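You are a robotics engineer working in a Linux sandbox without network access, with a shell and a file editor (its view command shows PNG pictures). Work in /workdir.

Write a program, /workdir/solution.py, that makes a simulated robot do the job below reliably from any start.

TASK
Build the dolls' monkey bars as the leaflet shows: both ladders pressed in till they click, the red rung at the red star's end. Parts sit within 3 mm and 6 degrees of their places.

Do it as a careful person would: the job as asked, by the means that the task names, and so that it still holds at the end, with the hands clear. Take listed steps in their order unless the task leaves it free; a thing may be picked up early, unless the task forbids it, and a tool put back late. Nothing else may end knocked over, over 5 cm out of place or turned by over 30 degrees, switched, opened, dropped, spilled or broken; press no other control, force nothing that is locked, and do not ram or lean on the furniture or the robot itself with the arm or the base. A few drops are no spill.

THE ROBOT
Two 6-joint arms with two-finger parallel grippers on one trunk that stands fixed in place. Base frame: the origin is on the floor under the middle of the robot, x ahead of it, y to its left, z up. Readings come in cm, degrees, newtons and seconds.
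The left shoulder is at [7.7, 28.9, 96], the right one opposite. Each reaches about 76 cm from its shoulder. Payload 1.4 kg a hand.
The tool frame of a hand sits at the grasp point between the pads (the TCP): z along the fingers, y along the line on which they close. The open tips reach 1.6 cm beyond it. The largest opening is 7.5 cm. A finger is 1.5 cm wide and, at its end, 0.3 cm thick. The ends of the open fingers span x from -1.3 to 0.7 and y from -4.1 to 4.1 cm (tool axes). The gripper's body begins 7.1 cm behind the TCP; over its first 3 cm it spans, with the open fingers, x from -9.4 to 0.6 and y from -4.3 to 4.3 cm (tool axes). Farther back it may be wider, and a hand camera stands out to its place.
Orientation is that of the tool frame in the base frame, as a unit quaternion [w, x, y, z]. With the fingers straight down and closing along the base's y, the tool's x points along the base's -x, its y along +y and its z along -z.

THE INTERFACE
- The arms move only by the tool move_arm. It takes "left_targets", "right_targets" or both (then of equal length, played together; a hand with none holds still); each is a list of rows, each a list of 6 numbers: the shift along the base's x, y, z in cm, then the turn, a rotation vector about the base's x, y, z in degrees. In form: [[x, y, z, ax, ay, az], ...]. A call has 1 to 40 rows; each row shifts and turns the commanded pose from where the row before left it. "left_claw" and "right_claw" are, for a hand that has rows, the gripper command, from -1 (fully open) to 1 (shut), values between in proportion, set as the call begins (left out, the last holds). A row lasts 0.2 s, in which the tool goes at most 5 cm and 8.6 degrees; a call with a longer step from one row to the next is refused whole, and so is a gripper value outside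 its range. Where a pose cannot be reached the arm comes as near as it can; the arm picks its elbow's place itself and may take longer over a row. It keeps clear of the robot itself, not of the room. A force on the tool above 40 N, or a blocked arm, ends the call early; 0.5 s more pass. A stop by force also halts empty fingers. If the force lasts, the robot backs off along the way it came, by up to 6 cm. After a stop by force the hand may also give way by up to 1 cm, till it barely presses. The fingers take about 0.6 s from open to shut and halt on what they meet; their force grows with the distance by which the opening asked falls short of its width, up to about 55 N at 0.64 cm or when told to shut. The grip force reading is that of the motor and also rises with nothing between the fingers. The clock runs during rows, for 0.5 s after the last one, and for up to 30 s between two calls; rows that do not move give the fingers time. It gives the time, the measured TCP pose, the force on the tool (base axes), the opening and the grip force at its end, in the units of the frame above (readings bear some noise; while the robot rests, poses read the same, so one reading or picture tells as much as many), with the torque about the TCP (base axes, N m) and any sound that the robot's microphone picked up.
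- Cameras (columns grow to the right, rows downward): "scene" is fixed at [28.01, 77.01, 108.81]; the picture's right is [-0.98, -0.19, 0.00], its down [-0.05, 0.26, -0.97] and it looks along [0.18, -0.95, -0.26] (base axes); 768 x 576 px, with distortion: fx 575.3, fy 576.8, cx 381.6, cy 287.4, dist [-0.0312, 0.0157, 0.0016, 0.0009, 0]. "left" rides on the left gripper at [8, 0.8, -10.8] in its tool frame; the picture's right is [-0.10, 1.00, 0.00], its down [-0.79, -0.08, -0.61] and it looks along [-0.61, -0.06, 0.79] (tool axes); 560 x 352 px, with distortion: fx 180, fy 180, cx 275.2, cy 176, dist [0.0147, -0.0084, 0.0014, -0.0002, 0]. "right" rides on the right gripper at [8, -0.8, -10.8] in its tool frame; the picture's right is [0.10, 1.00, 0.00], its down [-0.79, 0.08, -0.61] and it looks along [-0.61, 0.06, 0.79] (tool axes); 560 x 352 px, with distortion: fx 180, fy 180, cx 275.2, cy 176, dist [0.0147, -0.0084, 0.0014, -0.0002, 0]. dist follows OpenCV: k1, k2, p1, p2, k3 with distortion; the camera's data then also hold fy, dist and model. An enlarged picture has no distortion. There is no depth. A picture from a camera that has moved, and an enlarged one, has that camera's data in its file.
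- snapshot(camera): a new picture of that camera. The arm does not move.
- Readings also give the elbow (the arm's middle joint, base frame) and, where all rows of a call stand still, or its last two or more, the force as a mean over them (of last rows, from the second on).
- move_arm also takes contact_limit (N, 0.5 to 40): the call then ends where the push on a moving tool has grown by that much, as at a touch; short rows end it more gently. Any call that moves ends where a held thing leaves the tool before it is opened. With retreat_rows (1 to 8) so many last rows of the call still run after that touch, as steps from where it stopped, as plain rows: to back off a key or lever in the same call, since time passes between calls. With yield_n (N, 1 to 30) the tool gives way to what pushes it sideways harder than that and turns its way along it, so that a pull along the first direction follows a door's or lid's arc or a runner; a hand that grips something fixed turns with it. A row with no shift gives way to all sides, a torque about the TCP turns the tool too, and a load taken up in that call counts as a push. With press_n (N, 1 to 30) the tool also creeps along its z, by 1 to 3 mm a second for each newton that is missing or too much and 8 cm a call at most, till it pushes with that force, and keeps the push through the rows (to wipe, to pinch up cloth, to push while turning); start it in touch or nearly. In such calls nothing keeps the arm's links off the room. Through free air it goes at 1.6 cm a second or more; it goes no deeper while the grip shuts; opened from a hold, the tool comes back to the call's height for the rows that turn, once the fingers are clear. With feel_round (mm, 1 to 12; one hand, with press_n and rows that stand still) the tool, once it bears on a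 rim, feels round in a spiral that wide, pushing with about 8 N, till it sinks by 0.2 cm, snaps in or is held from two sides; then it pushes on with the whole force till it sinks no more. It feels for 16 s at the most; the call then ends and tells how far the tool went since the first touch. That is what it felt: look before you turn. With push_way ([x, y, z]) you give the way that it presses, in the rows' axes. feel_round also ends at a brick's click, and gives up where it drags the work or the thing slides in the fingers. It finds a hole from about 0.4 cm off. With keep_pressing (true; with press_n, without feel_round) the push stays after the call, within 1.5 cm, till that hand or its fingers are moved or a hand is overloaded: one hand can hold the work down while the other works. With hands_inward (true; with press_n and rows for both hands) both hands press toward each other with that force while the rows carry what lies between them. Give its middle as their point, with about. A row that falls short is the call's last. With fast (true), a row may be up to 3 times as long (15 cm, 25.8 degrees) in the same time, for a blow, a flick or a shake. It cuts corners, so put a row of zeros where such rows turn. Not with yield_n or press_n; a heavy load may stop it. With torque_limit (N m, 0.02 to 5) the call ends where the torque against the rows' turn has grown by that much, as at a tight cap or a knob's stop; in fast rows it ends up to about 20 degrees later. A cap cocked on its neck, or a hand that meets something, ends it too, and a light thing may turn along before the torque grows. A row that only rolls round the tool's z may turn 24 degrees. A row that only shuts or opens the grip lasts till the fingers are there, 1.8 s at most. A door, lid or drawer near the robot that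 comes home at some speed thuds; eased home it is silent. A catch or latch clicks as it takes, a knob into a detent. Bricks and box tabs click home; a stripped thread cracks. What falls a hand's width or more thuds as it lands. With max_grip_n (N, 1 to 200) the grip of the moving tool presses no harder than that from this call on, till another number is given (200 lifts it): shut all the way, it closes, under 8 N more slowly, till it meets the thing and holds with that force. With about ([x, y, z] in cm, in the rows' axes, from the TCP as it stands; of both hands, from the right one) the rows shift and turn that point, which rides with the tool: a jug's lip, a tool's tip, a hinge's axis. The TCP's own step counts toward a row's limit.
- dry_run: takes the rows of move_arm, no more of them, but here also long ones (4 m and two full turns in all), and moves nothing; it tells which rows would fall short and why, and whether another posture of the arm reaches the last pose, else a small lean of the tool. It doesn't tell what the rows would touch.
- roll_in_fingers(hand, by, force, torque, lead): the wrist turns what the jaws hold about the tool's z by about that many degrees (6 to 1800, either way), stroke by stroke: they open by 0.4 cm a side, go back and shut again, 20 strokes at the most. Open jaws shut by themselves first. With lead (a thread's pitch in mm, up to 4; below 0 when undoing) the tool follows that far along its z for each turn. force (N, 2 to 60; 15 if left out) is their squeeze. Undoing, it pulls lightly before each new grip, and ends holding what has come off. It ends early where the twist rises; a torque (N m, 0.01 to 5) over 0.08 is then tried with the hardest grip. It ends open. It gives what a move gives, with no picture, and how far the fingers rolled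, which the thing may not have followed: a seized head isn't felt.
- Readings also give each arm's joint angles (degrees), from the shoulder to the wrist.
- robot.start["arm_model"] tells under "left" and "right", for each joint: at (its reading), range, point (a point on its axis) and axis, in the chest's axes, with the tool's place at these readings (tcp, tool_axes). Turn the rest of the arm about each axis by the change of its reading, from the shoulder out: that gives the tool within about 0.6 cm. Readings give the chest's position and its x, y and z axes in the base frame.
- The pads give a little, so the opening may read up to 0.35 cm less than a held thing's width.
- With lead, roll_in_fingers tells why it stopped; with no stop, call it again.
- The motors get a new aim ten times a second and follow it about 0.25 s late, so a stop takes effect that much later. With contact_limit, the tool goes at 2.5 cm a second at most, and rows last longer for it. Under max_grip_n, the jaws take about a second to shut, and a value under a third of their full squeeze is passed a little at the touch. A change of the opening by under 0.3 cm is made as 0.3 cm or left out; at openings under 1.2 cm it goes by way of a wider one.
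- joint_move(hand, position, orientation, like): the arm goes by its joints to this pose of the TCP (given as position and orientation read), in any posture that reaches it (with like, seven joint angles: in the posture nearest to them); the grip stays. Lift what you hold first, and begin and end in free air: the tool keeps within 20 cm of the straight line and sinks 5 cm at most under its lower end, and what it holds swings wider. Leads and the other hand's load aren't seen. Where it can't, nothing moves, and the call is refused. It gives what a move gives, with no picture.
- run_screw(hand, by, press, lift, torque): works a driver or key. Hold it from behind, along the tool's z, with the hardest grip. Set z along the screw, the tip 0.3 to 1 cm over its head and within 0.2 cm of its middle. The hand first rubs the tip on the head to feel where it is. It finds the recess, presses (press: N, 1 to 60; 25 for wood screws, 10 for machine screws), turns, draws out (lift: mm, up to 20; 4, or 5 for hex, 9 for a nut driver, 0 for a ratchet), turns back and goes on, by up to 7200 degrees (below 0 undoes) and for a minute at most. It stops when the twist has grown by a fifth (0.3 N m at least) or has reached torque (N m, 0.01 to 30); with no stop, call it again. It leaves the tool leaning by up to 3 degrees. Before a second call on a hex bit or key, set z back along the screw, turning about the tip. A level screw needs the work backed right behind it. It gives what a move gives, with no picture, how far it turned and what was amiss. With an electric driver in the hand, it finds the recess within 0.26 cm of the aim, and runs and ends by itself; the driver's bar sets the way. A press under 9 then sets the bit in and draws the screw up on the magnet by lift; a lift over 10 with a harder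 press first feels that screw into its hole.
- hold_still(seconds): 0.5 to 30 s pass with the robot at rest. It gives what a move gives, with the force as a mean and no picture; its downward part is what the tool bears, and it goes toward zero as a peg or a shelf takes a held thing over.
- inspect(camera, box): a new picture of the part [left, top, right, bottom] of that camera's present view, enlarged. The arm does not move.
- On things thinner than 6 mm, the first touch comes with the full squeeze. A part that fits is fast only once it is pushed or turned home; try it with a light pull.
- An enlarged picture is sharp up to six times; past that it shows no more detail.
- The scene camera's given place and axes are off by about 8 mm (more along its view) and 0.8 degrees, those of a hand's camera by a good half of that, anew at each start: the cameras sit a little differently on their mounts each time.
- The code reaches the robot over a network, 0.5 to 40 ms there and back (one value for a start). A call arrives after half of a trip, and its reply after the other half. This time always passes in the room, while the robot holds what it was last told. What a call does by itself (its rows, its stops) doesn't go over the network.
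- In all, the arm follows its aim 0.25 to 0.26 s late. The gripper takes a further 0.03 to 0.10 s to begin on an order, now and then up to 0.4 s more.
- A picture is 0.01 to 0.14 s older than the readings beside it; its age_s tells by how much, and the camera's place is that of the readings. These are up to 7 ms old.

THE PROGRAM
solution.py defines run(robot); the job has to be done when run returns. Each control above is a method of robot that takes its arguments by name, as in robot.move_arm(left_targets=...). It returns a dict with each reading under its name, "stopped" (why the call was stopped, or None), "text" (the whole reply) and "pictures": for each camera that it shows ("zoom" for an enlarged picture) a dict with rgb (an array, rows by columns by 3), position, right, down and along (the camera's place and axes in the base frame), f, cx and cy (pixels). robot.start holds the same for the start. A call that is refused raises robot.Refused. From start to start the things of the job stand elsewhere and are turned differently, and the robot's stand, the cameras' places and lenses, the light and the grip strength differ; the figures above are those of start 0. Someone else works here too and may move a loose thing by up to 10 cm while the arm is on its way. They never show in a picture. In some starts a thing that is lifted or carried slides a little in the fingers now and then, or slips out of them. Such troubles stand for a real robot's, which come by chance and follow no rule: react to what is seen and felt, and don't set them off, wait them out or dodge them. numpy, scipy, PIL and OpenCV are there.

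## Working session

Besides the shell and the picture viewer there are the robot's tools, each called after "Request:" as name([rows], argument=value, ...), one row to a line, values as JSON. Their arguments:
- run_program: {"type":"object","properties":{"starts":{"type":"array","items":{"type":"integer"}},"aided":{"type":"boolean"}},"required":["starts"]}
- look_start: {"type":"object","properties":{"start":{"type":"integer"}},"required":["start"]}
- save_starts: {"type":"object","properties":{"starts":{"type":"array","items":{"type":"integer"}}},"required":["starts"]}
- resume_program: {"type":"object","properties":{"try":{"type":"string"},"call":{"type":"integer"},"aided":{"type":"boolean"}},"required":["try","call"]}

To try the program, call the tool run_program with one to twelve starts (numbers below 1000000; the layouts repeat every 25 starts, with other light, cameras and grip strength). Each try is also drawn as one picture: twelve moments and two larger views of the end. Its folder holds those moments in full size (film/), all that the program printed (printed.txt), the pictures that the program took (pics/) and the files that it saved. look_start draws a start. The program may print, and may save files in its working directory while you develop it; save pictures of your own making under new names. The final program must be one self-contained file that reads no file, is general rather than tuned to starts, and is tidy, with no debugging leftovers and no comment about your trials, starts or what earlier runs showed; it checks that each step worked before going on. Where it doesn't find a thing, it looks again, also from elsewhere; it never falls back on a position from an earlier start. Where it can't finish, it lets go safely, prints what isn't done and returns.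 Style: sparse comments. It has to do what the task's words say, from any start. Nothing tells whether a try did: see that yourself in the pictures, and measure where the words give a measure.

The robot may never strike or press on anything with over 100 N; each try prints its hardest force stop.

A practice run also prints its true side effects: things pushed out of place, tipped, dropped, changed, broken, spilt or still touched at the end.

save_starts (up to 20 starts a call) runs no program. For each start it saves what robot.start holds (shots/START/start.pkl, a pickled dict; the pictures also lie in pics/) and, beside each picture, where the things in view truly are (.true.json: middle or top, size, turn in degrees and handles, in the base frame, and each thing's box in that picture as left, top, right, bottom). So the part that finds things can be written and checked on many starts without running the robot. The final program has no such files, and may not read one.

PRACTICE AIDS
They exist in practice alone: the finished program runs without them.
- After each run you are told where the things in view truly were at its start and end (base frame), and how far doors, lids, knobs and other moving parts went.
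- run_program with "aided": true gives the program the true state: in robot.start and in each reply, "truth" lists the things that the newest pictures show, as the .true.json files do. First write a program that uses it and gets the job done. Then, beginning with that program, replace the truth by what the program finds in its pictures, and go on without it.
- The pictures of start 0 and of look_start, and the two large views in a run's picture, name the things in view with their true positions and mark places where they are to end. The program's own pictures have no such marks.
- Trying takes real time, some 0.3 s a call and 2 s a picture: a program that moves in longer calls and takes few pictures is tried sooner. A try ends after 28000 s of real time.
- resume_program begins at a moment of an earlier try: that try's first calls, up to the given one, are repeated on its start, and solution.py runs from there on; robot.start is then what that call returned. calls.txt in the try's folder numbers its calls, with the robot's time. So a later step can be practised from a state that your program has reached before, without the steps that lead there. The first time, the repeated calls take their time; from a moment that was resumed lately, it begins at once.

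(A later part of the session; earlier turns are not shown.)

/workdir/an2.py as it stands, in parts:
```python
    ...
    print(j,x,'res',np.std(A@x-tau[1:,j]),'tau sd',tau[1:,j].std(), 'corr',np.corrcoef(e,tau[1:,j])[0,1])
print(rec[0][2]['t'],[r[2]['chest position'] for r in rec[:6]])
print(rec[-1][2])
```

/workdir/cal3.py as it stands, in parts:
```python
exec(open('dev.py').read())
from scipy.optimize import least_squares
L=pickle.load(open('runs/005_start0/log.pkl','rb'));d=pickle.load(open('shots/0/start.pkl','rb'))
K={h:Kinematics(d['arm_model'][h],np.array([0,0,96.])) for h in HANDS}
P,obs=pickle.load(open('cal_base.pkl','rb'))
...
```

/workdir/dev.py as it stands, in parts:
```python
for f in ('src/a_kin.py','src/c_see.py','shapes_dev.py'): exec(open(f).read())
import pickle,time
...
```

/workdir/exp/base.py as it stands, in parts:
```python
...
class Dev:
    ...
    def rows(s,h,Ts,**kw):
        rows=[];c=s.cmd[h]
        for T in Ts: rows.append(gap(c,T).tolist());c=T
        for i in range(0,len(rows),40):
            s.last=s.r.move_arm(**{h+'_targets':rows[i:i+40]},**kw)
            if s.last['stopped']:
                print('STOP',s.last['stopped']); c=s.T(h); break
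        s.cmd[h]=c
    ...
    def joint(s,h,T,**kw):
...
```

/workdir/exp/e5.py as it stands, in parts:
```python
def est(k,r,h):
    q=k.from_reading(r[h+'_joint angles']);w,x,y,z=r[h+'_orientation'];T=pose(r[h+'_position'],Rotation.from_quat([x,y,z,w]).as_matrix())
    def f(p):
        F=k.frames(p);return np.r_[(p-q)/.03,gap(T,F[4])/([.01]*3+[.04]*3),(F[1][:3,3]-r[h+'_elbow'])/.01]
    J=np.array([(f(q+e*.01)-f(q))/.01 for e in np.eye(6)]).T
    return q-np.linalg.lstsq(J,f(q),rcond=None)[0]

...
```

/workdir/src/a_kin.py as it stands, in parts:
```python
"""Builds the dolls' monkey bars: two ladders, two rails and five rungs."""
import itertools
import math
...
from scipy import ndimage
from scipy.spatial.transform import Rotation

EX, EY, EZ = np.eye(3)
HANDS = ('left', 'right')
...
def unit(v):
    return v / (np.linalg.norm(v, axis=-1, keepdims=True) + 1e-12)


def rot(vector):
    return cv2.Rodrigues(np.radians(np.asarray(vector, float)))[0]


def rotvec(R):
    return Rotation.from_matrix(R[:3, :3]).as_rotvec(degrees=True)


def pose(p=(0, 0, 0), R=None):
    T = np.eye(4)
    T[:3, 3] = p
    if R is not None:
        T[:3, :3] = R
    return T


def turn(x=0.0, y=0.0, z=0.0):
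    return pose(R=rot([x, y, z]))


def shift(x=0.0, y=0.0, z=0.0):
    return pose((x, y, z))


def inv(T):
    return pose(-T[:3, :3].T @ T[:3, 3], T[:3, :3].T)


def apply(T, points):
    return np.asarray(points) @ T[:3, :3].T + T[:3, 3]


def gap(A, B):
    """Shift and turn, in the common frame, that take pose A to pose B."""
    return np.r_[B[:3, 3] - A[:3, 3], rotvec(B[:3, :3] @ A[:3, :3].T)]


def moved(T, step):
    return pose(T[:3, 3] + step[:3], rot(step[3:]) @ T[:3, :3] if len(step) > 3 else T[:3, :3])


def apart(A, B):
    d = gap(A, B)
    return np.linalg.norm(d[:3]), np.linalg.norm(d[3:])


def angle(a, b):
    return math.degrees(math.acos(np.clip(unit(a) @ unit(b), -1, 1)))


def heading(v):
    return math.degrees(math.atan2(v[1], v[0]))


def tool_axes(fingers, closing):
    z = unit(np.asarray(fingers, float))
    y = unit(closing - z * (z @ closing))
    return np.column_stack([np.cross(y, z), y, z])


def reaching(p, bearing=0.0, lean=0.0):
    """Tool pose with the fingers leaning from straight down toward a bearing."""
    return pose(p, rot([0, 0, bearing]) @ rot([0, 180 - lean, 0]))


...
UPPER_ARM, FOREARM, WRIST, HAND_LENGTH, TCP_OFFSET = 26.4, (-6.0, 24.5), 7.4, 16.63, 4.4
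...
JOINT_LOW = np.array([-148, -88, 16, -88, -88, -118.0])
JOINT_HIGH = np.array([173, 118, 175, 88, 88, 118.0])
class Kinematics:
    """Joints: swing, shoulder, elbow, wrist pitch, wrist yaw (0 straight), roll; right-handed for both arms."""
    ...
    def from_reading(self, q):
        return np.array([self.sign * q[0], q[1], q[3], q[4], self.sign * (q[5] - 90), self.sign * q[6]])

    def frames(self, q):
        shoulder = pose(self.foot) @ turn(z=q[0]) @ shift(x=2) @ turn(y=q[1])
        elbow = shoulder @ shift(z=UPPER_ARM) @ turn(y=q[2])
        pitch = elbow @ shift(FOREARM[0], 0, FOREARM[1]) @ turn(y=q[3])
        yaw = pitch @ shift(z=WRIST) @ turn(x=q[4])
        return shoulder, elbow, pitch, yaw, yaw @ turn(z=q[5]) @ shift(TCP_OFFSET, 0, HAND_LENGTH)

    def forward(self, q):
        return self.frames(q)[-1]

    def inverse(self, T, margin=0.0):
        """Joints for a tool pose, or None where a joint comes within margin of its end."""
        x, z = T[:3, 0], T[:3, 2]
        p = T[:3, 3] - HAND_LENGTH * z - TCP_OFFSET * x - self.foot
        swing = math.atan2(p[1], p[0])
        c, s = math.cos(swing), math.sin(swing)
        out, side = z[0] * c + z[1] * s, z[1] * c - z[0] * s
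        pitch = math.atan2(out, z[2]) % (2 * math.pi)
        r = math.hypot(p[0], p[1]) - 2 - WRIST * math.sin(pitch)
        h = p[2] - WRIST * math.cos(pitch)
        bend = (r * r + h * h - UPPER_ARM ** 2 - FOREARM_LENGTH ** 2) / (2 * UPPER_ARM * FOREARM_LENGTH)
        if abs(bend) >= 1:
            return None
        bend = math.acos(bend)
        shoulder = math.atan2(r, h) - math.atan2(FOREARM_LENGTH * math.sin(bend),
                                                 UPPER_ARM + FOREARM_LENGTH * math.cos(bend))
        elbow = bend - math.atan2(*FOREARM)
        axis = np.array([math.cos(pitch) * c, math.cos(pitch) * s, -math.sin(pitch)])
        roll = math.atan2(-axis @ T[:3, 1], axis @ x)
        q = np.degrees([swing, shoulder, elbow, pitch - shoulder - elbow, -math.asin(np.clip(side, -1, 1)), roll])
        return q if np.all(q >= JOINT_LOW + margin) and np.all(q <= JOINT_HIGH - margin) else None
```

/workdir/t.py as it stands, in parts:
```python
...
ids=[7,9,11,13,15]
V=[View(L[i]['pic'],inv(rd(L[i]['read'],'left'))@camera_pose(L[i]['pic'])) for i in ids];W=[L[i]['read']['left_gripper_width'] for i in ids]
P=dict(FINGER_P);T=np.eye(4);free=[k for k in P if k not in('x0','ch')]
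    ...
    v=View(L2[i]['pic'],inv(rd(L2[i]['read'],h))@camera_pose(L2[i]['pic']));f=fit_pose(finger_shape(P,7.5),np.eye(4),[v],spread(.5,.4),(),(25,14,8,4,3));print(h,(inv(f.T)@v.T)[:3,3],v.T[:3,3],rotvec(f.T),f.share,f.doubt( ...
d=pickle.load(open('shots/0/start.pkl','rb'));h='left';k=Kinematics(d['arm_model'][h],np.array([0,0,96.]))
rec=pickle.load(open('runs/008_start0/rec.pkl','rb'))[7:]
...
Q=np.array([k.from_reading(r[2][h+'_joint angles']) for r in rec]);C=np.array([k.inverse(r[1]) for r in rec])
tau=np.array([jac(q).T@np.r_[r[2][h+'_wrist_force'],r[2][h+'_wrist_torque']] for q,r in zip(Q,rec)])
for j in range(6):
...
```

```bash
cd /workdir && cp src/c_see.py old_c_see.py && python3 - <<'EOF'
s=open('src/a_kin.py').read()
s=s.replace('''from scipy.spatial.transform import Rotation
''','''from scipy.optimize import least_squares
from scipy.spatial.transform import Rotation
''')
s=s.replace('''def rotvec(R):
    return Rotation.from_matrix(R[:3, :3]).as_rotvec(degrees=True)
''','''def rotvec(R):
    axis = np.array([R[2, 1] - R[1, 2], R[0, 2] - R[2, 0], R[1, 0] - R[0, 1]]) / 2
    sine, cosine = np.linalg.norm(axis), (np.trace(R[:3, :3]) - 1) / 2
    if cosine < -0.99:
        return Rotation.from_matrix(R[:3, :3]).as_rotvec(degrees=True)
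    return axis * math.degrees(math.atan2(sine, cosine)) / max(sine, 1e-12)
''')
s=s.replace('''def apart(A, B):''','''def raised(T, height):
    return shift(z=height) @ T


def lever(arm):
    """Maps a body's shift and turn to the shift of a point that lies this far from its origin."""
    return np.hstack([np.eye(3), np.radians(np.cross(np.eye(3), arm)).T])


def apart(A, B):''')
s=s.replace('''    def inverse(self''','''    def jacobian(self, q):
        """The tool's shift and turn for one degree of each joint."""
        shoulder, elbow, pitch, yaw, tool = self.frames(q)
        axes = np.array([EZ, shoulder[:3, 1], elbow[:3, 1], pitch[:3, 1], yaw[:3, 0], yaw[:3, 2]])
        places = np.array([self.foot] + [F[:3, 3] for F in (shoulder, elbow, pitch, yaw, yaw)])
        return np.hstack([np.radians(np.cross(axes, tool[:3, 3] - places)), axes]).T

    def inverse(self''')
s=s.replace('''def tool_axes(fingers, closing):
    z = unit(np.asarray(fingers, float))
    y = unit(closing - z * (z @ closing))
    return np.column_stack([np.cross(y, z), y, z])
''','''def ramp(x, low, high):
    return np.clip((x - low) / (high - low), 0, 1)
''')
open('src/a_kin.py','w').write(s)
EOF
cat > src/b_shapes.py <<'EOF'


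# ---------------------------------------------------------------- the kit

TABLE, PLATE = 74.0, 0.73
SPAN, SOCKET = 10.2, 1.17
TAB, SHOULDER, PEG_TOP, PEG_X = 1.0, 13.9, 15.9, 3.05
BARS = (1.6, 4.65, 7.5, 10.3, 13.3)
RAIL_HALF, NOTCH_FLOOR, NOTCH_PITCH, NECK = 0.9, -0.1, 3.4, 0.35
RUNG_ORDER = ('red', 'orange', 'yellow', 'green', 'blue')

HUES = {'purple': (290, 30, 0.22), 'tan': (38, 20, 0.2), 'red': (358, 13, 0.45), 'orange': (25, 10, 0.5),
        'yellow': (46, 10, 0.55), 'green': (100, 32, 0.4), 'blue': (219, 18, 0.55)}


def likeness(rgb, colour):
    """How well colours (0..1, any leading shape) fit a named colour, from 0 to 1."""
    flat = np.ascontiguousarray(rgb, np.float32).reshape(-1, 1, 3)
    hue, sat, val = cv2.cvtColor(flat, cv2.COLOR_RGB2HSV).reshape(-1, 3).T
    if colour == 'white':
        cool = (flat[:, 0, 2] - flat[:, 0, 0]) / (val + 0.02)
        score = ramp(sat, 0.34, 0.24) * ramp(cool, 0.2, 0.1) * ramp(val, 0.2, 0.33)
    elif colour == 'dark':
        score = ramp(sat, 0.45, 0.3) * ramp(val, 0.5, 0.35)
    else:
        centre, width, least = HUES[colour]
        off = np.abs((hue - centre + 180) % 360 - 180)
        score = ramp(off, width * 1.3, width * 0.8) * ramp(sat, least * 0.75, least * 1.15) * ramp(val, 0.06, 0.14)
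    return score.reshape(np.shape(rgb)[:-1])


def coloured_edge(colour):
    return lambda inner, outer: likeness(inner, colour) * (1 - 0.85 * likeness(outer, colour))


def white_edge(inner, outer):
    return likeness(inner, 'white') * (0.35 + 0.65 * ramp(inner.sum(-1) - outer.sum(-1), -0.05, 0.1))


def dark_edge(inner, outer):
    return likeness(inner, 'dark') * ramp(outer.sum(-1) - inner.sum(-1), 0.05, 0.3)


def pale_spot(inner, outer):
    return likeness(outer, 'tan') * ramp(inner[..., 2] - outer[..., 2], 0.02, 0.08)


def red_spot(inner, outer):
    return likeness(outer, 'tan') * ramp(outer[..., 1] - inner[..., 1], 0.05, 0.15)


def hollow(inner, outer):
    return ramp((outer.sum(-1) - inner.sum(-1)) / (outer.sum(-1) + 0.1), 0.08, 0.25)


class Shape:
    """A union of convex pieces, with painted or cut loops on its faces and a test for each kind of edge."""

    def __init__(self, colour, pieces, marks=(), test=None, ignored=None):
        self.colour, self.ignored = colour, ignored
        clouds = list(pieces) + [loop for loop, _, _ in marks]
        self.points = np.vstack(clouds)
        ends = np.cumsum([len(c) for c in clouds])
        spans = [np.arange(e - len(c), e) for c, e in zip(clouds, ends)]
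        self.pieces = spans[:len(pieces)]
        self.tests = [test or coloured_edge(colour)] + [t for _, _, t in marks]
        self.marks = [(s, m[1], k + 1) for k, (s, m) in enumerate(zip(spans[len(pieces):], marks))]
        self.boxes = np.array([[p.min(0), p.max(0)] for p in pieces])
        self.bounds = np.array([self.points.min(0), self.points.max(0)])
        self.corners = np.array(list(itertools.product(*self.bounds.T)))

    def between(self, samples):
        t = samples[:, 2:3]
        return self.points[samples[:, 0].astype(int)] * (1 - t) + self.points[samples[:, 1].astype(int)] * t


OCTANT = unit(np.array([v for v in itertools.product((0, 0.5, 1), repeat=3) if max(v) == 1]))


def block(x, y, z, radius):
    """Surface points of a box with rounded edges."""
    ends = np.sort(np.array([x, y, z], float))
    return np.vstack([ends[[0, 1, 2], k] + (2 * np.array(k) - 1) * radius * (OCTANT - 1)
                      for k in itertools.product((0, 1), repeat=3)])


def circle(radius, z=0.0, x=0.0, y=0.0, squash=1.0):
    a = np.linspace(0, 2 * np.pi, 32, endpoint=False)
    return np.column_stack([x + radius * squash * np.cos(a), y + radius * np.sin(a), np.full(len(a), z)])


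def lathe(profile, x=0.0, y=0.0):
    return np.vstack([circle(radius, z, x, y) for z, radius in profile])


def base_shape():
    """Origin in the middle of the plate's top, the star toward +y."""
    rim = [(-PLATE, 2.11), (0.06 - PLATE, 2.25), (0.2 - PLATE, 2.31), (-0.2, 2.31), (-0.06, 2.25), (0, 2.11)]
    plate = np.vstack([lathe(rim, x, y) for x in (-3.48, 3.48) for y in (-11.69, 11.69)])
    sockets = [block((-2.82, 2.82), (y - 1, y + 1), (-0.2, SOCKET), 0.12) for y in (-SPAN, SPAN)]
    dots = [(circle(0.79, 0, -0.8 * (-1) ** k, 2.2 * k - 7.01, 0.573), EZ, pale_spot) for k in range(6)]
    a = np.radians(np.add.outer(np.arange(5) * 72, [-4.8, 0, 4.8, 36]).ravel())
    r = np.tile([2.07, 2.13, 2.07, 1.213], 5)
    star = np.column_stack([r * np.cos(a) - 2.99, r * np.sin(a) + 6.22, 0 * a])
    mouth = np.array([[-1, -1, 0], [1, -1, 0], [1, 1, 0], [-1, 1, 0]]) * [2.434, 0.638, 0]
    mouths = [(mouth + [0, y, SOCKET - 0.03], EZ, hollow) for y in (-SPAN, SPAN)]
    return Shape('tan', [plate] + sockets, dots + [(star, EZ, red_spot)] + mouths)


def ladder_shape():
    """Origin under the tab, x across the ladder."""
    thick, wide, inner, sill, pitch, window = (-0.6, 0.6), 3.67, 2.39, 2.18, 2.834, 2.1
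    stiles = [block((s * inner, s * wide), thick, (TAB, SHOULDER), 0.19) for s in (-1, 1)]
    lows = [TAB] + [sill + k * pitch + window for k in range(4)]
    highs = [sill + k * pitch for k in range(4)] + [SHOULDER]
    bars = [block((-wide, wide), thick, z, 0.19) for z in zip(lows, highs)]
    pegs = [lathe([(SHOULDER - 0.3, 0.425), (PEG_TOP - 0.17, 0.425), (PEG_TOP, 0.33)], x) for x in (-PEG_X, PEG_X)]
    tab = np.vstack([block((-2.3, 2.3), (-0.45, 0.45), (0.2, TAB + 0.3), 0.05),
                     block((-2.2, 2.2), (-0.35, 0.35), (0, 0.3), 0.05)])

    def window_corners(p):
        x, z = np.abs(p[:, 0]), (p[:, 2] - sill) % pitch
        return ((x > inner - 0.55) & (x < inner + 0.2) & (p[:, 2] > sill - 0.2) & (p[:, 2] < SHOULDER - 0.6)
                & ((z < 0.55) | (z > window - 0.55)))

    return Shape('purple', stiles + bars + pegs + [tab], ignored=window_corners)


def rail_shape():
    """Origin in the middle, x along the rail, the notches toward +z."""
    thick, half = (-0.6, 0.6), RAIL_HALF
    pieces = [block((-SPAN, SPAN), thick, (-half, NOTCH_FLOOR), 0.08)]
    for k in range(-3, 3):
        a, b = k * NOTCH_PITCH + 0.385 * (k > -3), (k + 1) * NOTCH_PITCH - 0.385 * (k < 2)
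        pieces.append(np.vstack([block((a, b), thick, (-half, half - 0.22), 0.08),
                                 block((a + 0.12, b - 0.12), thick, (0, half), 0.08)]))
    pieces += [lathe([(-half, 0.86), (0.04 - half, 0.9), (half - 0.04, 0.9), (half, 0.86)], x) for x in (-SPAN, SPAN)]
    holes = [(circle(0.49, up * half, x), up * EZ, hollow) for x in (-SPAN, SPAN) for up in (-1, 1)]
    return Shape('white', pieces, holes, white_edge)


def rung_shape(colour):
    """Origin in the middle, x along the rung."""
    pieces = [lathe([(-2.25, NECK), (-2, 0.61), (2, 0.61), (2.25, NECK)]), lathe([(-4, NECK), (4, NECK)])]
    pieces += [lathe([(s * 3.74, NECK), (s * 4, 0.61), (s * 4.29, 0.61), (s * 4.5, 0.39)]) for s in (-1, 1)]
    return Shape(colour, [p[:, [2, 0, 1]] for p in pieces])


# A finger's sections along the tool's z: z, front and back edge in x, inner and outer face beyond the opening.
FINGER = np.array([[1.6, 0.55, -0.55, 0.04, 0.26], [1.5, 0.65, -0.65, 0.01, 0.3], [-1.04, 0.65, -2.78, 0.08, 0.72],
                   [-3.5, 0.65, -4.65, 0.17, 1.69], [-7, 0.65, -9.4, 0.17, 2.5]])


def finger_pieces(opening, sections):
    def corners(side, rows):
        return np.array([[x, side * (opening / 2 + y), z] for z, front, back, inner, outer in rows for x, y in
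                         ((front, inner + 0.08), (front - 0.1, inner), (front, outer), (back, inner), (back, outer))])

    return [corners(side, FINGER[a:b]) for side in (-1, 1) for a, b in sections]


def fingertip_shape(opening):
    return Shape('dark', finger_pieces(opening, ((0, 3), (2, 4))), test=dark_edge, ignored=lambda p: p[:, 2] < -3.3)


BASE, LADDER, RAIL = base_shape(), ladder_shape(), rail_shape()
EOF
cat > src/c_see.py <<'EOF'


# ---------------------------------------------------------------- fitting shapes to pictures

def play(shifts, turns):
    """Information matrix of a pose that is known within these shifts and turns."""
    return np.diag(1 / np.r_[np.ones(3) * shifts, np.ones(3) * turns] ** 2)


FIXED = play(1e-3, 1e-3)


class Body:
    """A shape (None for a camera) at a pose; a fit moves it as far as its play allows."""

    def __init__(self, shape, T, freedom=FIXED):
        self.shape, self.T, self.anchor, self.freedom = shape, T, T, freedom
        self.share, self.count, self.known = 0.0, 0, freedom

    def seen(self, share=0.6, count=40):
        return self.share >= share and self.count >= count


class View:
    """An undistorted picture, its camera, and how near the robot's own parts are at each pixel."""

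    def __init__(self, picture, camera):
        self.rgb, self.camera = picture['rgb'].astype(np.float32) / 255, camera
        self.f, self.centre = picture['f'], np.array([picture['cx'], picture['cy']])
        self.size = np.array(self.rgb.shape[1::-1])
        self.cover = np.full(self.rgb.shape[:2], 1e3, np.float32)

    def project(self, points):
        c = apply(inv(self.camera.T), points)
        return c[..., :2] / np.maximum(c[..., 2:], 0.5) * self.f + self.centre, c[..., 2]

    def within(self, uv, margin=2):
        return np.all((uv > margin) & (uv < self.size - 1 - margin), -1)

    def sample(self, uv, image):
        flat = uv.reshape(-1, 2)
        padded = np.zeros((-(-len(flat) // 1024) * 1024, 2), np.float32)
        padded[:len(flat)] = flat
        out = cv2.remap(image, padded.reshape(-1, 1024, 2), None, cv2.INTER_LINEAR, borderMode=cv2.BORDER_REPLICATE)
        return out.reshape(-1, *image.shape[2:])[:len(flat)].reshape(*uv.shape[:-1], *image.shape[2:])

    def shows(self, uv, depth):
        return self.within(uv, 4) & (depth > 1) & (self.sample(uv, self.cover) > depth)

    def fill(self, image, points, value):
        uv, depth = self.project(points)
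        if np.sum(depth > 1) > 2:
            hull = cv2.convexHull(np.round(np.clip(uv[depth > 1], -2e4, 2e4) * 8).astype(np.int32))
            cv2.fillConvexPoly(image, hull, value, shift=3)

    def hide(self, pieces):
        depths = [max(self.project(p)[1].min() - 0.5, 0.0) for p in pieces]
        for k in np.argsort(depths)[::-1]:
            self.fill(self.cover, pieces[k], float(depths[k]))
        self.cover = cv2.erode(self.cover, np.ones((9, 9), np.uint8))


def blocked(eye, points, boxes):
    """Which sight lines from the eye to the points pass through one of the boxes (low and high corners)."""
    d = (points - eye)[:, None]
    d = np.where(np.abs(d) < 1e-9, 1e-9, d)
    a, b = (boxes[:, 0] - eye) / d, (boxes[:, 1] - eye) / d
    enter, leave = np.minimum(a, b).max(-1), np.maximum(a, b).min(-1)
    return ((enter < leave) & (leave > 0) & (enter < 1 - 0.12 / np.linalg.norm(d, axis=-1))).any(1)


def contour(body, view, others, spacing):
    """Visible outline samples: corner indices, blend between them, outward normals and the kind of each."""
    shape, eye = body.shape, view.camera.T[:3, 3]
    placed, local_eye = apply(body.T, shape.points), apply(inv(body.T), eye)
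    uv, depth = view.project(placed)
    loops = [(piece[cv2.convexHull(uv[piece].astype(np.float32), returnPoints=False)[:, 0]], 0)
             for piece in shape.pieces if depth[piece].min() > 1]
    loops += [(loop, kind) for loop, facing, kind in shape.marks
              if depth[loop].min() > 1 and unit(local_eye - shape.points[loop[0]]) @ facing > 0.12]
    found = [np.zeros((0, 6))]
    for loop, kind in loops:
        if np.any(uv[loop].max(0) < 0) or np.any(uv[loop].min(0) > view.size):
            continue
        after = np.roll(loop, -1)
        edges = uv[after] - uv[loop]
        lengths = np.linalg.norm(edges, axis=1) + 1e-9
        ends = np.cumsum(lengths)
        at = np.arange(spacing / 2, min(ends[-1], 9000), spacing)
        k = np.searchsorted(ends, at)
        sense = np.sign(np.sum(uv[loop, 0] * edges[:, 1] - uv[loop, 1] * edges[:, 0]))
        t = 1 - (ends[k] - at) / lengths[k]
        t = t * depth[loop[k]] / (t * depth[loop[k]] + (1 - t) * depth[after[k]])
        normal = sense * edges[k][:, ::-1] * [1, -1] / lengths[k, None]
        found.append(np.column_stack([loop[k], after[k], t, normal, np.full(len(k), kind)]))
    found = np.vstack(found)
    if len(found):
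        found = found[view.shows(*view.project(apply(body.T, shape.between(found))))]
    if not len(found):
        return found
    local = shape.between(found)
    world, own = apply(body.T, local), np.zeros(view.cover.shape, np.uint8)
    for piece in shape.pieces:
        view.fill(own, placed[piece], 1)
    outside = view.sample(view.project(world)[0] + 2.2 * found[:, 3:5], own) == 0
    keep = np.where(found[:, 5] == 0, outside, ~blocked(local_eye, local, shape.boxes + [[0.02], [-0.02]]))
    if shape.ignored:
        keep &= ~shape.ignored(local)
    for other in others:
        back = inv(other.T)
        keep &= ~blocked(apply(back, eye), apply(back, world), other.shape.boxes + [[-0.05], [0.05]])
    return found[keep]


class Edges:
    """For each outline sample of a body in a view, the three likeliest edges within reach (cm) along its normal."""

    def __init__(self, body, view, samples, reach):
        self.body, self.view = body, view
        self.local, self.normals, kinds = body.shape.between(samples), samples[:, 3:5], samples[:, 5]
        at, depth = view.project(apply(body.T, self.local))
        self.scale = view.f / np.median(depth)
        self.reach = int(np.clip(reach * self.scale, 3, 45))
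        steps = np.arange(-self.reach - 3, self.reach + 4, dtype=np.float32)
        line = at[:, None] + steps[:, None] * self.normals[:, None]
        along = (self.normals[:, ::-1] * [1, -1])[:, None]
        colours = sum(view.sample(line + k * along, view.rgb) for k in (-1.3, 0, 1.3)) / 3
        slope = np.linalg.norm(ndimage.gaussian_filter1d(colours, 0.8, axis=1, order=1), axis=-1)
        inner, outer = (colours[:, :-6] + colours[:, 1:-5]) / 2, (colours[:, 6:] + colours[:, 5:-1]) / 2
        fits = np.zeros(inner.shape[:2])
        for kind in np.unique(kinds):
            fits[kinds == kind] = body.shape.tests[int(kind)](inner[kinds == kind], outer[kinds == kind])
        before, here, after = slope[:, 2:-4], slope[:, 3:-3], slope[:, 4:-2]
        valid = (here > before) & (here >= after) & view.within(line[:, 3:-3])
        strengths = np.where(valid, fits * ramp(here, 0.006, 0.035) * (0.75 + np.minimum(here, 0.25)), 0)
        offsets = steps[3:-3] + 0.5 * (before - after) / np.minimum(before - 2 * here + after, -1e-9)
        best = np.argsort(-strengths, axis=1)[:, :3]
        self.strengths = np.take_along_axis(strengths, best, 1)
        self.edges = np.take_along_axis(offsets, best, 1) + np.sum(at * self.normals, 1, keepdims=True)
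        self.grain = max(0.9, 0.025 * self.scale)

    def residuals(self, width):
        """Pixel distances to the edges, their weights, and their change with the body's shift and turn."""
        view, T = self.view, self.body.T
        world = apply(T, self.local)
        at, depth = view.project(world)
        off = self.edges - np.sum(at * self.normals, 1, keepdims=True)
        weights = self.strengths / (1 + (off / width) ** 2) ** 2
        k = weights.argmax(1)[:, None]
        inward = -np.sum(self.normals * (at - view.centre), 1, keepdims=True)
        g = np.hstack([self.normals * view.f, inward]) / depth[:, None] @ view.camera.T[:3, :3].T
        J = np.hstack([g, np.radians(np.cross(world - T[:3, 3], g))])
        return np.take_along_axis(off, k, 1)[:, 0], np.take_along_axis(weights, k, 1)[:, 0], J

    def hits(self):
        off, weights, _ = self.residuals(1.6 * self.grain)
        return (np.abs(off) < 1.45 * self.grain) & (weights > 0.04)


def fit(bodies, views, reaches=(0.5, 0.25, 0.1), screens=()):
    """Moves bodies and cameras together till the outlines lie on the pictures' edges."""
    nodes = list(bodies) + list(dict.fromkeys(view.camera for view in views))
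    slots = {node: np.arange(6 * k, 6 * k + 6) for k, node in enumerate(nodes)}
    for reach in reaches:
        found = []
        for body, view in itertools.product(bodies, views):
            others = [b for b in (*bodies, *screens) if b is not body]
            samples = contour(body, view, others, 4.0 if reach == reaches[-1] else 6.0)
            if len(samples) > 2:
                found.append(Edges(body, view, samples, reach))
        for narrowing in np.geomspace(0.8, 0.25, 4):
            info, pull = np.zeros((6 * len(nodes),) * 2), np.zeros(6 * len(nodes))
            for node, at in slots.items():
                info[np.ix_(at, at)] = node.freedom
                pull[at] = node.freedom @ gap(node.T, node.anchor)
            for edges in found:
                width = max(edges.reach * narrowing, edges.grain)
                off, weights, J = edges.residuals(width)
                camera = edges.view.camera
                carried = np.vstack([lever(edges.body.T[:3, 3] - camera.T[:3, 3]), np.eye(6)[3:]])
                J, at = np.hstack([J, -J @ carried]), np.r_[slots[edges.body], slots[camera]]
                weights = weights / (1.5 * width) ** 2
                info[np.ix_(at, at)] += J.T @ (J * weights[:, None])
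                pull[at] += J.T @ (off * weights)
            step = np.linalg.solve(info, pull)
            for node, at in slots.items():
                node.T = moved(node.T, step[at])
    doubt = np.linalg.inv(info)
    for node, at in slots.items():
        hits = np.concatenate([[]] + [e.hits() for e in found if node in (e.body, e.view.camera)])
        node.count, node.share = int(hits.sum()), hits.sum() / max(len(hits), 1)
        node.known = np.linalg.inv(doubt[np.ix_(at, at)])
EOF
```

```text
(no output)
```

```bash
cd /workdir && cat > src/d_arm.py <<'EOF'


# ---------------------------------------------------------------- the robot

FRICTION = np.array([0.18, 0.75, 0.4, 0.35, 0.25, 0.28])
SLIP = np.array([0.06, 0.2, 0.15, 0.2, 0.2, 0.2])
STIFFNESS = np.radians([75, 75, 80, 16, 10, 10])
JOINTS = np.arange(6)
FULL_OPENING = 7.5
BALL = np.vstack([OCTANT * signs for signs in itertools.product((-1, 1), repeat=3)])


class Setback(Exception):
    """A step did not work out."""


def camera_pose(picture):
    axes = np.column_stack([picture['right'], picture['down'], picture['along']])
    return pose(picture['position'], Rotation.from_matrix(axes).as_matrix())


def placed(T, balls):
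    return np.column_stack([apply(T, balls[:, :3]), balls[:, 3:]])


@functools.lru_cache(maxsize=None)
def hand_balls(opening):
    """The hand as balls in the tool frame: centre, radius and the room each needs; the camera's come last."""
    balls = []
    for z in (1.43, 1.0, 0.5, 0, -0.6, -1.3, -2.2, -3.3, -4.6, -6):
        front, back, inner, outer = (np.interp(-z, -FINGER[:, 0], FINGER[:, k]) for k in range(1, 5))
        r = (outer - inner) / 2
        for x in np.linspace(back + r, front - r, 3 if z > -1 else 4):
            balls += [(x, s * (opening / 2 + inner + r), z, r, 0.1 - 0.08 * min(z, 0)) for s in (-1, 1)]
    balls += [(x, y, -8.6, 1.6, 0.5) for x in np.linspace(-8.2, -0.6, 5) for y in (-3.1, 0, 3.1)]
    balls += [(-4.4, 0, z, 3.1, 1) for z in (-11, -14, -17)]
    balls += [(x, 0, -12, 0.9, 0.6) for x in (0, 2, 4, 6)] + [(9, y, -11.7, 1.8, 0.6) for y in (-0.8, 0.8)]
    return np.array(balls)


UPPER_ARM_BALLS = np.array([(0, 0, z, 4.5, 2) for z in np.linspace(0, UPPER_ARM, 5)])
FOREARM_BALLS = np.array([(-6 * min(z / 6, 1), 0, z, 4.2, 2) for z in np.linspace(4, FOREARM[1], 5)])
WRIST_BALLS = np.array([(-4, 0, 3, 3.6, 1.2), (-6.5, 0, WRIST, 3.6, 1.2)])


class Arm:
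    """One arm, steered in joint space. Its true joints are the motors' readings plus calibrated offsets."""

    def __init__(self, rig, hand):
        start = rig.robot.start
        self.rig, self.hand, self.side = rig, hand, 1 if hand == 'left' else -1
        self.kin = Kinematics(start['arm_model'][hand], np.array(start['chest position']))
        self.offsets, self.lag = np.zeros(6), np.array([-FRICTION, FRICTION])
        self.read(start)
        self.command = self.motors.copy()
        self.lens = start['pictures'][hand]
        self.mount = inv(self.T) @ camera_pose(self.lens)
        self.load = None

    def read(self, reply):
        def value(name):
            return np.array(reply[f'{self.hand}_{name}'])

        rough = self.kin.from_reading(value('joint angles'))
        tool = pose(value('position'), Rotation.from_quat(np.roll(value('orientation'), -1)).as_matrix())
        weights = 1 / np.repeat([0.01, 0.04], 3)
        A = np.vstack([self.kin.jacobian(rough) * weights[:, None], np.eye(6) / 0.03])
        b = np.r_[gap(self.kin.forward(rough), tool) * weights, np.zeros(6)]
        self.motors = rough + np.linalg.lstsq(A, b, rcond=None)[0]
        self.opening, self.force = float(value('gripper_width')), value('wrist_force')

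    @property
    def q(self):
        return self.motors + self.offsets

    @property
    def T(self):
        return self.kin.forward(self.q)

    def posture(self, T, margin=4.0):
        q = self.kin.inverse(T)
        return q if q is not None and self.slack(q) > margin else None

    def slack(self, q):
        """How far the nearest joint is from its end."""
        return min((q - self.offsets - JOINT_LOW).min(), (JOINT_HIGH - q + self.offsets).min())

    def balls(self, q=None, opening=None):
        shoulder, elbow, pitch, _, tool = self.kin.frames(self.q if q is None else q)
        hand = hand_balls(round(self.opening if opening is None else opening, 1))
        return np.vstack([placed(shoulder, UPPER_ARM_BALLS), placed(elbow, FOREARM_BALLS), placed(pitch, WRIST_BALLS),
                          placed(tool, hand)])

    def pieces(self, own_camera):
        """Convex pieces of the arm that hide things from a camera."""
        hand = finger_pieces(self.opening, ((0, 3), (2, 4), (3, 5))) + [block((-9.6, 1), (-4.7, 4.7), (-10.5, -6.7), 0.1)]
        big = [b for b in self.balls()[:-6 if own_camera else None] if b[3] > 1.7]
        return [apply(self.T, p) for p in hand] + [b[:3] + b[3] * BALL for b in big]

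    def send(self, commands, speed=3.5, **options):
        """Plays a path of motor commands as rows that start and end gently."""
        dense = [self.command]
        for command in commands:
            dense += list(np.linspace(dense[-1], command, int(np.abs(command - dense[-1]).max() / 2) + 2)[1:])
        poses = [self.kin.forward(q) for q in dense]
        steps = [max(np.array(apart(a, b)) / [speed, 2 * speed]) + 1e-9 for a, b in zip(poses, poses[1:])]
        way = np.r_[0, np.cumsum(steps)]
        count = math.ceil(way[-1]) + (2 if way[-1] > 0.7 else 0)
        pace = np.minimum(1, np.minimum(np.arange(count) + 1, count - np.arange(count)) * 0.35)
        marks = np.r_[0, np.cumsum(pace)] / pace.sum() * way[-1]
        stations = np.column_stack([np.interp(marks, way, joint) for joint in np.transpose(dense)])
        poses = [self.kin.forward(q) for q in stations]
        rows = [gap(a, b).tolist() for a, b in zip(poses, poses[1:])] + [[0.0] * 6]
        for first in range(0, len(rows), 40):
            stopped = self.rig.move(**{self.hand + '_targets': rows[first:first + 40]}, **options)
            if stopped:
                self.command = self.motors.copy()
                raise Setback(stopped)
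        self.command = commands[-1].copy()

    def follow(self, path, speed=3.5, least=SLIP * 0.7):
        """Goes through true joint postures, aiming beyond them by what friction is expected to take."""
        before, last = self.motors, path[-1] - (path[-2] if len(path) > 1 else self.q)
        way, moving = (last > 0).astype(int), np.abs(last) > least
        lead = np.where(moving, self.lag[way, JOINTS], self.command - before - last)
        self.send([q - self.offsets + lead for q in path], speed)
        stuck = np.abs(self.motors - before) < SLIP / 2
        change = 0.6 * (self.command - self.motors - self.lag[way, JOINTS]) + stuck * np.sign(last) * SLIP / 2
        self.lag[way, JOINTS] += moving * change
        self.lag = np.clip(self.lag, [-2 * FRICTION - 0.3, -FRICTION / 2], [FRICTION / 2, 2 * FRICTION + 0.3])

    def line(self, T, speed=1.5):
        start, way = self.T, gap(self.T, T)
        count = math.ceil(max(np.linalg.norm(way[:3]), np.linalg.norm(way[3:]) / 3, 0.1))
        path = [self.posture(moved(start, way * (k + 1) / count), 1.0) for k in range(count)]
        if any(q is None for q in path):
            raise Setback('a straight move is out of reach')
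        self.follow(path, speed)

    def settle(self, T, points, leeway, tries=6):
        """Nudges single joints till the tool's points are within leeway (sideways, in height, in turn) of pose T."""
        for left in range(tries, -1, -1):
            now = self.T
            weights = np.vstack([lever(now[:3, :3] @ p) / np.array(leeway)[[0, 0, 1], None] for p in points]
                                + [np.eye(6)[3:] / leeway[2]])
            error = weights @ gap(now, T)
            if np.abs(error).max() < 1 or not left:
                return np.abs(error).max()
            self.follow([self.q + best_nudge(weights @ self.kin.jacobian(self.q), error)], least=0)

    def grip(self, opening):
        self.send([self.command], **{self.hand + '_claw': 1 - 2 * opening / FULL_OPENING})

    def camera(self):
        return Body(None, self.T @ self.mount, play(0.15, 0.25))

    def picture(self, camera, points=None, margin=1.0):
        """An undistorted view, enlarged to these points."""
        size = np.array(self.lens['rgb'].shape[1::-1])
        low, high = np.zeros(2), size
        if points is not None:
            c = apply(inv(camera.T), points)
            depth = np.maximum(c[:, 2:], 2)
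            uv = c[:, :2] / depth * self.lens['f'] + [self.lens['cx'], self.lens['cy']]
            rim = margin * self.lens['f'] / depth
            low, high = np.clip((uv - rim).min(0), 0, size), np.clip((uv + rim).max(0), 0, size)
            half = size / 2 * max(((high - low) / size).max(), 1 / 6)
            middle = np.clip((low + high) / 2, half, size - half)
            low, high = middle - half, middle + half
        reply = self.rig.robot.inspect(camera=self.hand, box=[int(round(v)) for v in (*low, *high)])
        view = View(reply['pictures']['zoom'], camera)
        view.hide([p for arm in self.rig.arms for p in arm.pieces(arm is self)])
        return view

    def looking(self, eye, target, roll=0.0):
        """Tool pose that puts the camera at eye, with the target in the free part of its picture."""
        sight = np.asarray(target, float) - eye
        R = reaching((0, 0, 0), heading(sight), angle(sight, -EZ) - 19)[:3, :3]
        R = rot(unit(sight) * roll) @ R
        return pose(eye - R @ self.mount[:3, 3], R)


def best_nudge(A, error):
    """The joint steps that best take up an error, given that each joint that moves also slips at random."""
    scatter, options = (np.linalg.norm(A, axis=0) * SLIP) ** 2, []
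    for used in list(itertools.product((0, 1), repeat=6))[1:]:
        B = A * used
        step = np.linalg.solve(B.T @ B + 0.3 * np.eye(6), B.T @ error)
        options.append((np.sum((error - B @ step) ** 2) + scatter @ used + 0.3 * step @ step, tuple(step)))
    return np.array(min(options)[1])


class Rig:
    def __init__(self, robot):
        self.robot, self.clicked = robot, False
        self.arms = [Arm(self, hand) for hand in HANDS]

    def other(self, arm):
        return self.arms[arm is self.arms[0]]

    def move(self, **rows):
        reply = self.robot.move_arm(**rows)
        for arm in self.arms:
            arm.read(reply)
        self.clicked |= 'click' in reply['text']
        return reply['stopped']
EOF
sed -i 's/^import itertools/import functools\nimport heapq\nimport itertools/' src/a_kin.py
python3 - <<'EOF'
import pickle,json,numpy as np
for s in range(0,40,3):
    d=pickle.load(open(f'/workdir/shots/{s}/start.pkl','rb'));print(s,d['chest position'],d['left_position'],d['right_position'],d['pictures']['left']['f'],list(d.keys()) if s==0 else '')
EOF
```

```text
0 [0.0, -0.0, 96.0] [31.97, 9.24, 96.32] [22.71, -50.45, 96.21] 180.0 ['stopped', 'text', 't', 'left_position', 'left_orientation', 'left_wrist_force', 'left_wrist_torque', 'left_gripper_width', 'left_grip_force', 'left_joint angles', 'left_elbow', 'right_position', 'right_orientation', 'right_wrist_force', 'right_wrist_torque', 'right_gripper_width', 'right_grip_force', 'right_joint angles', 'right_elbow', 'chest position', 'chest axes', 'pictures', 'arm_model']
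3 [0.02, 0.0, 96.0] [26.52, 6.16, 96.3] [22.87, -50.0, 96.18] 180.0 
6 [-0.01, -0.01, 96.01] [31.49, 10.76, 98.47] [34.53, -18.98, 96.21] 180.0 
9 [-0.0, 0.0, 96.0] [27.14, 3.45, 96.3] [35.07, -28.77, 96.25] 180.0 
12 [-0.0, -0.0, 95.99] [27.24, 2.54, 96.3] [35.57, -29.07, 96.29] 180.0 
15 [-0.01, 0.02, 96.0] [29.27, 41.68, 100.42] [22.54, -50.4, 96.19] 180.0 
18 [0.0, -0.01, 95.98] [26.85, 5.06, 96.4] [36.35, -26.55, 96.22] 180.0 
21 [0.0, 0.01, 96.0] [27.35, 0.98, 96.36] [18.65, -52.47, 98.12] 180.0 
24 [-0.0, -0.01, 95.98] [27.25, 3.46, 99.89] [33.59, -26.2, 96.26] 180.0 
27 [-0.0, -0.0, 96.0] [29.07, 41.95, 95.93] [22.8, -50.24, 96.12] 180.0 
30 [-0.01, -0.01, 95.99] [27.73, 44.12, 98.75] [35.78, -23.18, 98.57] 180.0 
33 [-0.02, -0.01, 95.99] [27.04, 4.3, 96.3] [19.56, -52.35, 101.24] 180.0 
36 [0.01, 0.0, 96.0] [26.48, 6.5, 96.32] [23.31, -49.76, 96.17] 180.0 
39 [0.01, 0.01, 96.0] [26.82, 4.71, 96.32] [22.42, -50.49, 96.17] 180.0 
```

```bash
cd /workdir && python3 - <<'EOF'
s=open('src/d_arm.py').read()
a=s.index('    def follow(');b=s.index('        stuck = ')
s=s[:a]+'''    def travel(self, path, speed=3.5):
        lead = self.lag[(path[-1] > ([self.q] + path)[-2]).astype(int), JOINTS]
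        self.send([q - self.offsets for q in path[:-1]] + [path[-1] - self.offsets + lead], speed)

    def follow(self, path, speed=1.5, least=SLIP * 0.7):
        """Goes through nearby postures, aiming beyond them by what friction is expected to take."""
        before, last = self.motors, path[-1] - self.q
        way, moving = (last > 0).astype(int), np.abs(last) > least
        self.send([np.where(moving, q - self.offsets + self.lag[way, JOINTS], self.command) for q in path], speed)
'''+s[b:]
s=s.replace("np.array(start['chest position'])","np.round(start['chest position'], 1)")
open('src/d_arm.py','w').write(s)
EOF
cat > src/e_plan.py <<'EOF'


# ---------------------------------------------------------------- keeping clear

class Obstacles:
    """Oriented boxes, each given as a pose with low and high corners."""

    def __init__(self, boxes):
        self.R = np.hstack([T[:3, :3] for T, _ in boxes])
        self.centres = np.array([T[:3, 3] @ T[:3, :3] + np.mean(box, 0) for T, box in boxes])
        self.halves = np.array([np.ptp(box, axis=0) / 2 for _, box in boxes])

    def room(self, balls):
        """The least distance that the balls keep, beyond the room they need."""
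        d = np.abs((balls[:, :3] @ self.R).reshape(len(balls), -1, 3) - self.centres) - self.halves
        distance = np.linalg.norm(np.maximum(d, 0), axis=-1) + np.minimum(d.max(-1), 0)
        return (distance.min(1) - balls[:, 3] - balls[:, 4]).min()


def room_between(a, b):
    a, b = a[a[:, 3] > 0.6], b[b[:, 3] > 0.6]
    return (np.linalg.norm(a[:, None, :3] - b[:, :3], axis=-1) - a[:, None, 3] - b[:, 3]).min() - 3


def hidden(eye, points, balls):
    sight = points - eye
    along = np.clip((balls[:, :3] - eye) @ sight.T / np.sum(sight ** 2, 1), 0, 1)
    miss = np.linalg.norm(eye + along[..., None] * sight - balls[:, None, :3], axis=-1)
    return (miss < balls[:, 3:4] + 0.3).any(0)


def visible(arm, q, points, balls, opening=None):
    """Which points the arm's camera has in its picture from posture q, past its own hand and these balls."""
    camera = arm.kin.forward(q) @ arm.mount
    c = apply(inv(camera), points)
    framed = (np.abs(c[:, 0]) < 1.4 * c[:, 2]) & (np.abs(c[:, 1]) < 0.9 * c[:, 2])
    return framed & ~hidden(camera[:3, 3], points, np.vstack([arm.balls(q, opening)[:-6], balls]))


def route(arm, goal, room):
    """A joint path along which room(q) stays ample, or None."""
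    start, rng = arm.q, np.random.default_rng(0)
    ends = (room(start), room(goal))
    length = np.array([1, 0.9, 0.7, 0.45, 0.35, 0.25])

    def needed(q):
        return min(1.5, *(r - 0.3 + 0.15 * np.linalg.norm((q - e) * length) for r, e in zip(ends, (start, goal))))

    def free(a, b):
        between = np.linspace(a, b, int(np.linalg.norm((b - a) * length) / 1.5) + 2)[1:-1]
        return all(room(q) > needed(q) for q in rng.permutation(between))

    if free(start, goal):
        return [goal]
    nodes = [start, goal]
    for end, up, back in itertools.product((start, goal), (0, 4, 9, 15, 22), (0, 6, 14)):
        T = arm.kin.forward(end)
        nodes.append(arm.posture(moved(T, up * EZ - back * unit((T[:3, 3] - arm.kin.foot) * [1, 1, 0]))))
    nodes = [q for q in nodes if q is not None]
    for _ in range(80):
        a, b = rng.choice(nodes, 2)
        nodes.append(a + (b - a) * rng.random() + rng.normal(size=6) * 12)
    nodes = nodes[:2] + [q for q in nodes[2:] if arm.slack(q) > 4 and room(q) > needed(q)]
    queue, done = [(0.0, 0.0, [0])], set()
    while queue:
        _, cost, path = heapq.heappop(queue)
        if path[-1] in done or len(path) > 1 and not free(nodes[path[-2]], nodes[path[-1]]):
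            continue
        if path[-1] == 1:
            return [nodes[k] for k in path[1:]]
        done.add(path[-1])
        for k in set(range(len(nodes))) - done:
            total = cost + 5 + np.linalg.norm((nodes[k] - nodes[path[-1]]) * length)
            heapq.heappush(queue, (total + np.linalg.norm((goal - nodes[k]) * length), total, path + [k]))
    return None
EOF
cat > src/f_find.py <<'EOF'


# ---------------------------------------------------------------- finding things and calibrating

CELL = 0.3
GRID = np.stack(np.meshgrid(np.arange(16, 82, CELL), np.arange(-58, 48, CELL), indexing='ij'), -1)


def plan_view(views, colour, levels):
    """For each cell of the table, how well the pictures agree on the colour at these heights."""
    total, count = 0.0, 0
    for view in views:
        image = likeness(view.rgb, colour).astype(np.float32)
        for z in levels:
            uv, depth = view.project(np.dstack([GRID, np.full(GRID.shape[:2], z)]))
            shown = view.shows(uv, depth)
            total, count = total + shown * view.sample(uv, image), count + shown
    return (total / np.maximum(count, 1)).astype(np.float32)


def sightings(shape, rest, views, count):
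    """The likeliest places and turns on the table of a shape that rests in this attitude and height."""
    points = apply(rest, shape.points)
    low, high = points[:, 2].min(), points[:, 2].max()
    plan = plan_view(views, shape.colour, np.linspace(low, high, 3 + int(high - low) // 4)[1:-1])
    half = int(np.linalg.norm(points[:, :2], axis=1).max() / CELL) + 7
    yaws, scores = np.arange(0, 180, 5.0), []
    for yaw in yaws:
        cells = np.round((apply(turn(z=yaw), points)[:, 1::-1] / CELL + half) * 8).astype(np.int32)
        inside = np.zeros((2 * half + 1,) * 2, np.uint8)
        for piece in shape.pieces:
            cv2.fillConvexPoly(inside, cv2.convexHull(cells[piece]), 1, shift=3)
        distance = ndimage.distance_transform_edt(1 - inside)
        rim = (distance > 2) & (distance < 6)
        scores.append(cv2.filter2D(plan, -1, (inside / inside.sum() - rim / rim.sum()).astype(np.float32)))
    best, turns = np.max(scores, 0), yaws[np.argmax(scores, 0)]
    peaks = np.argwhere((best == ndimage.maximum_filter(best, 9)) & (best > 0.12))
    peaks = sorted(map(tuple, peaks), key=lambda cell: -best[cell])[:count]
    return [shift(*GRID[cell]) @ turn(z=turns[cell]) for cell in peaks]


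def fit_base(view, guess):
    body = Body(BASE, guess, play(3, 5))
    view.camera.freedom = FIXED
    fit([body], [view], (2.5, 1.5, 0.8, 0.4, 0.1))
    return body


def spot_base(view):
    rest = shift(z=TABLE + PLATE)
    found = [fit_base(view, spot @ turn(z=half) @ rest) for spot in sightings(BASE, rest, [view], 2) for half in (0, 180)]
    return max((body for body in found if body.seen(0.6, 60)), key=lambda body: body.count, default=None)


def fit_fingertips(arm):
    """Where the camera sits on the hand, as its pictures of the fingers tell."""
    known, anchor = play(0.8, 0.45), arm.T @ arm.mount
    seeds = [anchor @ shift(z=along) for along in (0, -0.8, 0.8, -1.6, 1.6)]
    for opening in (FULL_OPENING, 3.0):
        arm.grip(opening)
        fingers = Body(fingertip_shape(arm.opening), arm.T)
        view = arm.picture(arm.camera(), apply(arm.T, fingers.shape.points), 1.5)
        view.cover[:], cameras = 1e3, []
        for seed in seeds:
            view.camera = Body(None, seed, known)
            view.camera.anchor = anchor
            fit([fingers], [view], (0.8, 0.5, 0.25, 0.1))
            cameras.append(view.camera)
        best = max(cameras, key=lambda camera: camera.share)
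        if not best.seen(0.55, 80):
            return None
        known, anchor, seeds = best.known, best.T, [best.T]
    return inv(arm.T) @ anchor


def calibrate(arms, mounts, glimpses):
    """Joint offsets and camera mounts that make all glimpses (arm, motors, base as seen) agree; returns the base."""
    tips = np.array([[0, -2, 0.5], [0, 2, 0.5]])

    def base_pose(x):
        return shift(x[0], x[1], TABLE + PLATE) @ turn(z=x[2])

    def misfit(x):
        terms = []
        for arm, (offsets, correction) in zip(arms, x[3:].reshape(-1, 2, 6)):
            mount = moved(arm.mount, correction)
            terms += [offsets / [1.5, 1.5, 1.5, 1.5, 1.5, 3.5], correction / np.repeat([0.7, 0.45], 3)]
            if mounts[arm] is not None:
                terms.append((apply(mount @ inv(mounts[arm]), tips) - tips).ravel() / 0.015)
            terms += [gap(base_pose(x), arm.kin.forward(motors + offsets) @ mount @ seen) / np.repeat([0.1, 0.2], 3)
                      for owner, motors, seen in glimpses if owner is arm]
        return np.concatenate(terms)

    arm, motors, seen = glimpses[0]
    first = arm.kin.forward(motors) @ arm.mount @ seen
    x = least_squares(misfit, np.r_[first[:2, 3], heading(first[:3, 0]), np.zeros(24)]).x
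    x = least_squares(misfit, x, loss='soft_l1', f_scale=1.5).x
    for arm, (offsets, correction) in zip(arms, x[3:].reshape(-1, 2, 6)):
        arm.offsets, arm.mount = offsets, moved(arm.mount, correction)
    return base_pose(x)
EOF
cat > /tmp/p.py <<'EOF'
import json,numpy as np
for s in range(25):
    th={}
    for c in ('scene','left','right'):
      for s2 in (s,s+25):
        try: d=json.load(open(f'/workdir/shots/{s2}/pics/000_{c}.true.json'))
        except: continue
        for t in d['things']: th[(t['name'],tuple(np.round(t['centre'])))]=t
    print(s,'; '.join(f"{t['name'].replace('monkey bars ','').replace('notched ','')} {t['centre'][0]:.0f},{t['centre'][1]:.0f} {t['yaw']:.0f}" for t in th.values() if t['name'] in('notched rail','ladder holder','rung holder','monkey bars leaflet')))
    if s in(16,19,22,8,3): print('     ',[(t['name'],t['centre'],t['size'],t['yaw']) for t in th.values() if 'rung' not in t['name'] and 'ladder' not in t['name'] and 'rail' not in t['name']])
EOF
python3 /tmp/p.py
```

```text
0 rail 36,15 -27; rail 30,-11 -125; ladder holder 64,25 -120; rung holder 56,-31 -100
1 rail 51,17 74; rail 38,-7 15; rung holder 48,-27 -77
2 rail 48,6 -108; rail 67,8 -90; rung holder 51,-26 -60; ladder holder 50,25 -95
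3 rail 38,22 9; rail 65,-9 -89; rung holder 49,-30 -103; ladder holder 57,27 -60
      []
4 rail 44,20 -60; rail 35,-12 -42; rung holder 55,-30 -114
5 rail 44,15 93; rail 39,-4 -174; rung holder 46,-19 -68; ladder holder 55,28 -91
6 rail 68,28 -116; rail 29,10 85; rung holder 43,-18 -85; ladder holder 48,23 -79
7 rail 40,7 155; rail 65,-11 80; rung holder 50,-32 -92; ladder holder 61,23 -103
8 rail 30,-2 88; rail 44,5 119; rung holder 53,-36 -89; ladder holder 56,24 -118
      []
9 rail 38,9 169; rail 43,-8 111; rung holder 52,-34 -99; ladder holder 59,24 -118
10 rail 39,15 -23; rail 33,-8 11; rung holder 50,-31 -112; ladder holder 54,30 -113
11 rail 41,18 85; rail 40,-5 155; rung holder 56,-29 -95; ladder holder 59,30 -86
12 rail 37,17 -128; rail 42,-18 106; rung holder 55,-32 -95; ladder holder 55,26 -127
13 rail 45,14 111; rail 34,-8 -4; rung holder 47,-27 -112; ladder holder 56,27 -80
14 rail 31,4 -9; rail 40,-12 97; ladder holder 51,26 -84
15 rail 38,17 -131; rail 38,-5 -75; rung holder 53,-31 -109; ladder holder 61,24 -81
16 rail 45,5 -152; rail 69,-7 -91; rung holder 51,-19 -85; ladder holder 52,22 -118
      [('tower roof', [55.3, 53.5, 76.9], [12.8, 9.6, 5.8], -93.0), ('tower post', [67.0, 50.0, 79.2], [1.6, 1.6, 8.9], -90.0)]
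17 rail 30,4 -124; rail 64,-10 -100; rung holder 49,-32 -102
18 rail 38,-3 46; rail 32,17 -53; rung holder 46,-28 -128; ladder holder 56,27 -118
19 rail 37,3 -101; rail 40,-25 -121; rung holder 56,-37 -86
      [('tower roof', [50.3, 43.5, 76.9], [12.8, 9.6, 5.8], -93.0), ('tower post', [62.0, 40.0, 79.2], [1.6, 1.6, 8.9], -90.0), ('tower post', [62.0, 46.0, 79.2], [1.6, 1.6, 8.9], -90.0), ('post holder', [64.8, 43.0, 74.8], [9.6, 9.2, 1.7], -90.0), ('tower post', [67.6, 40.0, 79.2], [1.6, 1.6, 8.9], -90.0), ('tower deck', [44.8, 70.0, 74.4], [11.0, 9.0, 0.9], -88.0)]
20 rail 39,16 -52; rail 36,-10 -29; ladder holder 56,30 -83; rung holder 55,-28 -118
21 rail 39,-9 17; rail 38,-20 12; rung holder 52,-38 -94
22 rail 63,4 -86; rail 41,8 -174; ladder holder 51,19 -105
      [('tower roof', [50.3, 48.5, 76.9], [12.8, 9.6, 5.8], -93.0), ('tower post', [62.0, 45.0, 79.2], [1.6, 1.6, 8.9], -90.0), ('tower post', [62.0, 51.0, 79.2], [1.6, 1.6, 8.9], -90.0), ('tower post', [67.6, 45.0, 79.2], [1.6, 1.6, 8.9], -90.0), ('post holder', [64.8, 48.0, 74.8], [9.6, 9.2, 1.7], -90.0), ('tower post', [67.6, 51.0, 79.2], [1.6, 1.6, 8.9], -90.0)]
23 rail 43,-2 60; rail 42,21 174; rung holder 43,-30 -71
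24 rail 43,15 99; rail 38,-12 106; rung holder 51,-27 -88
```

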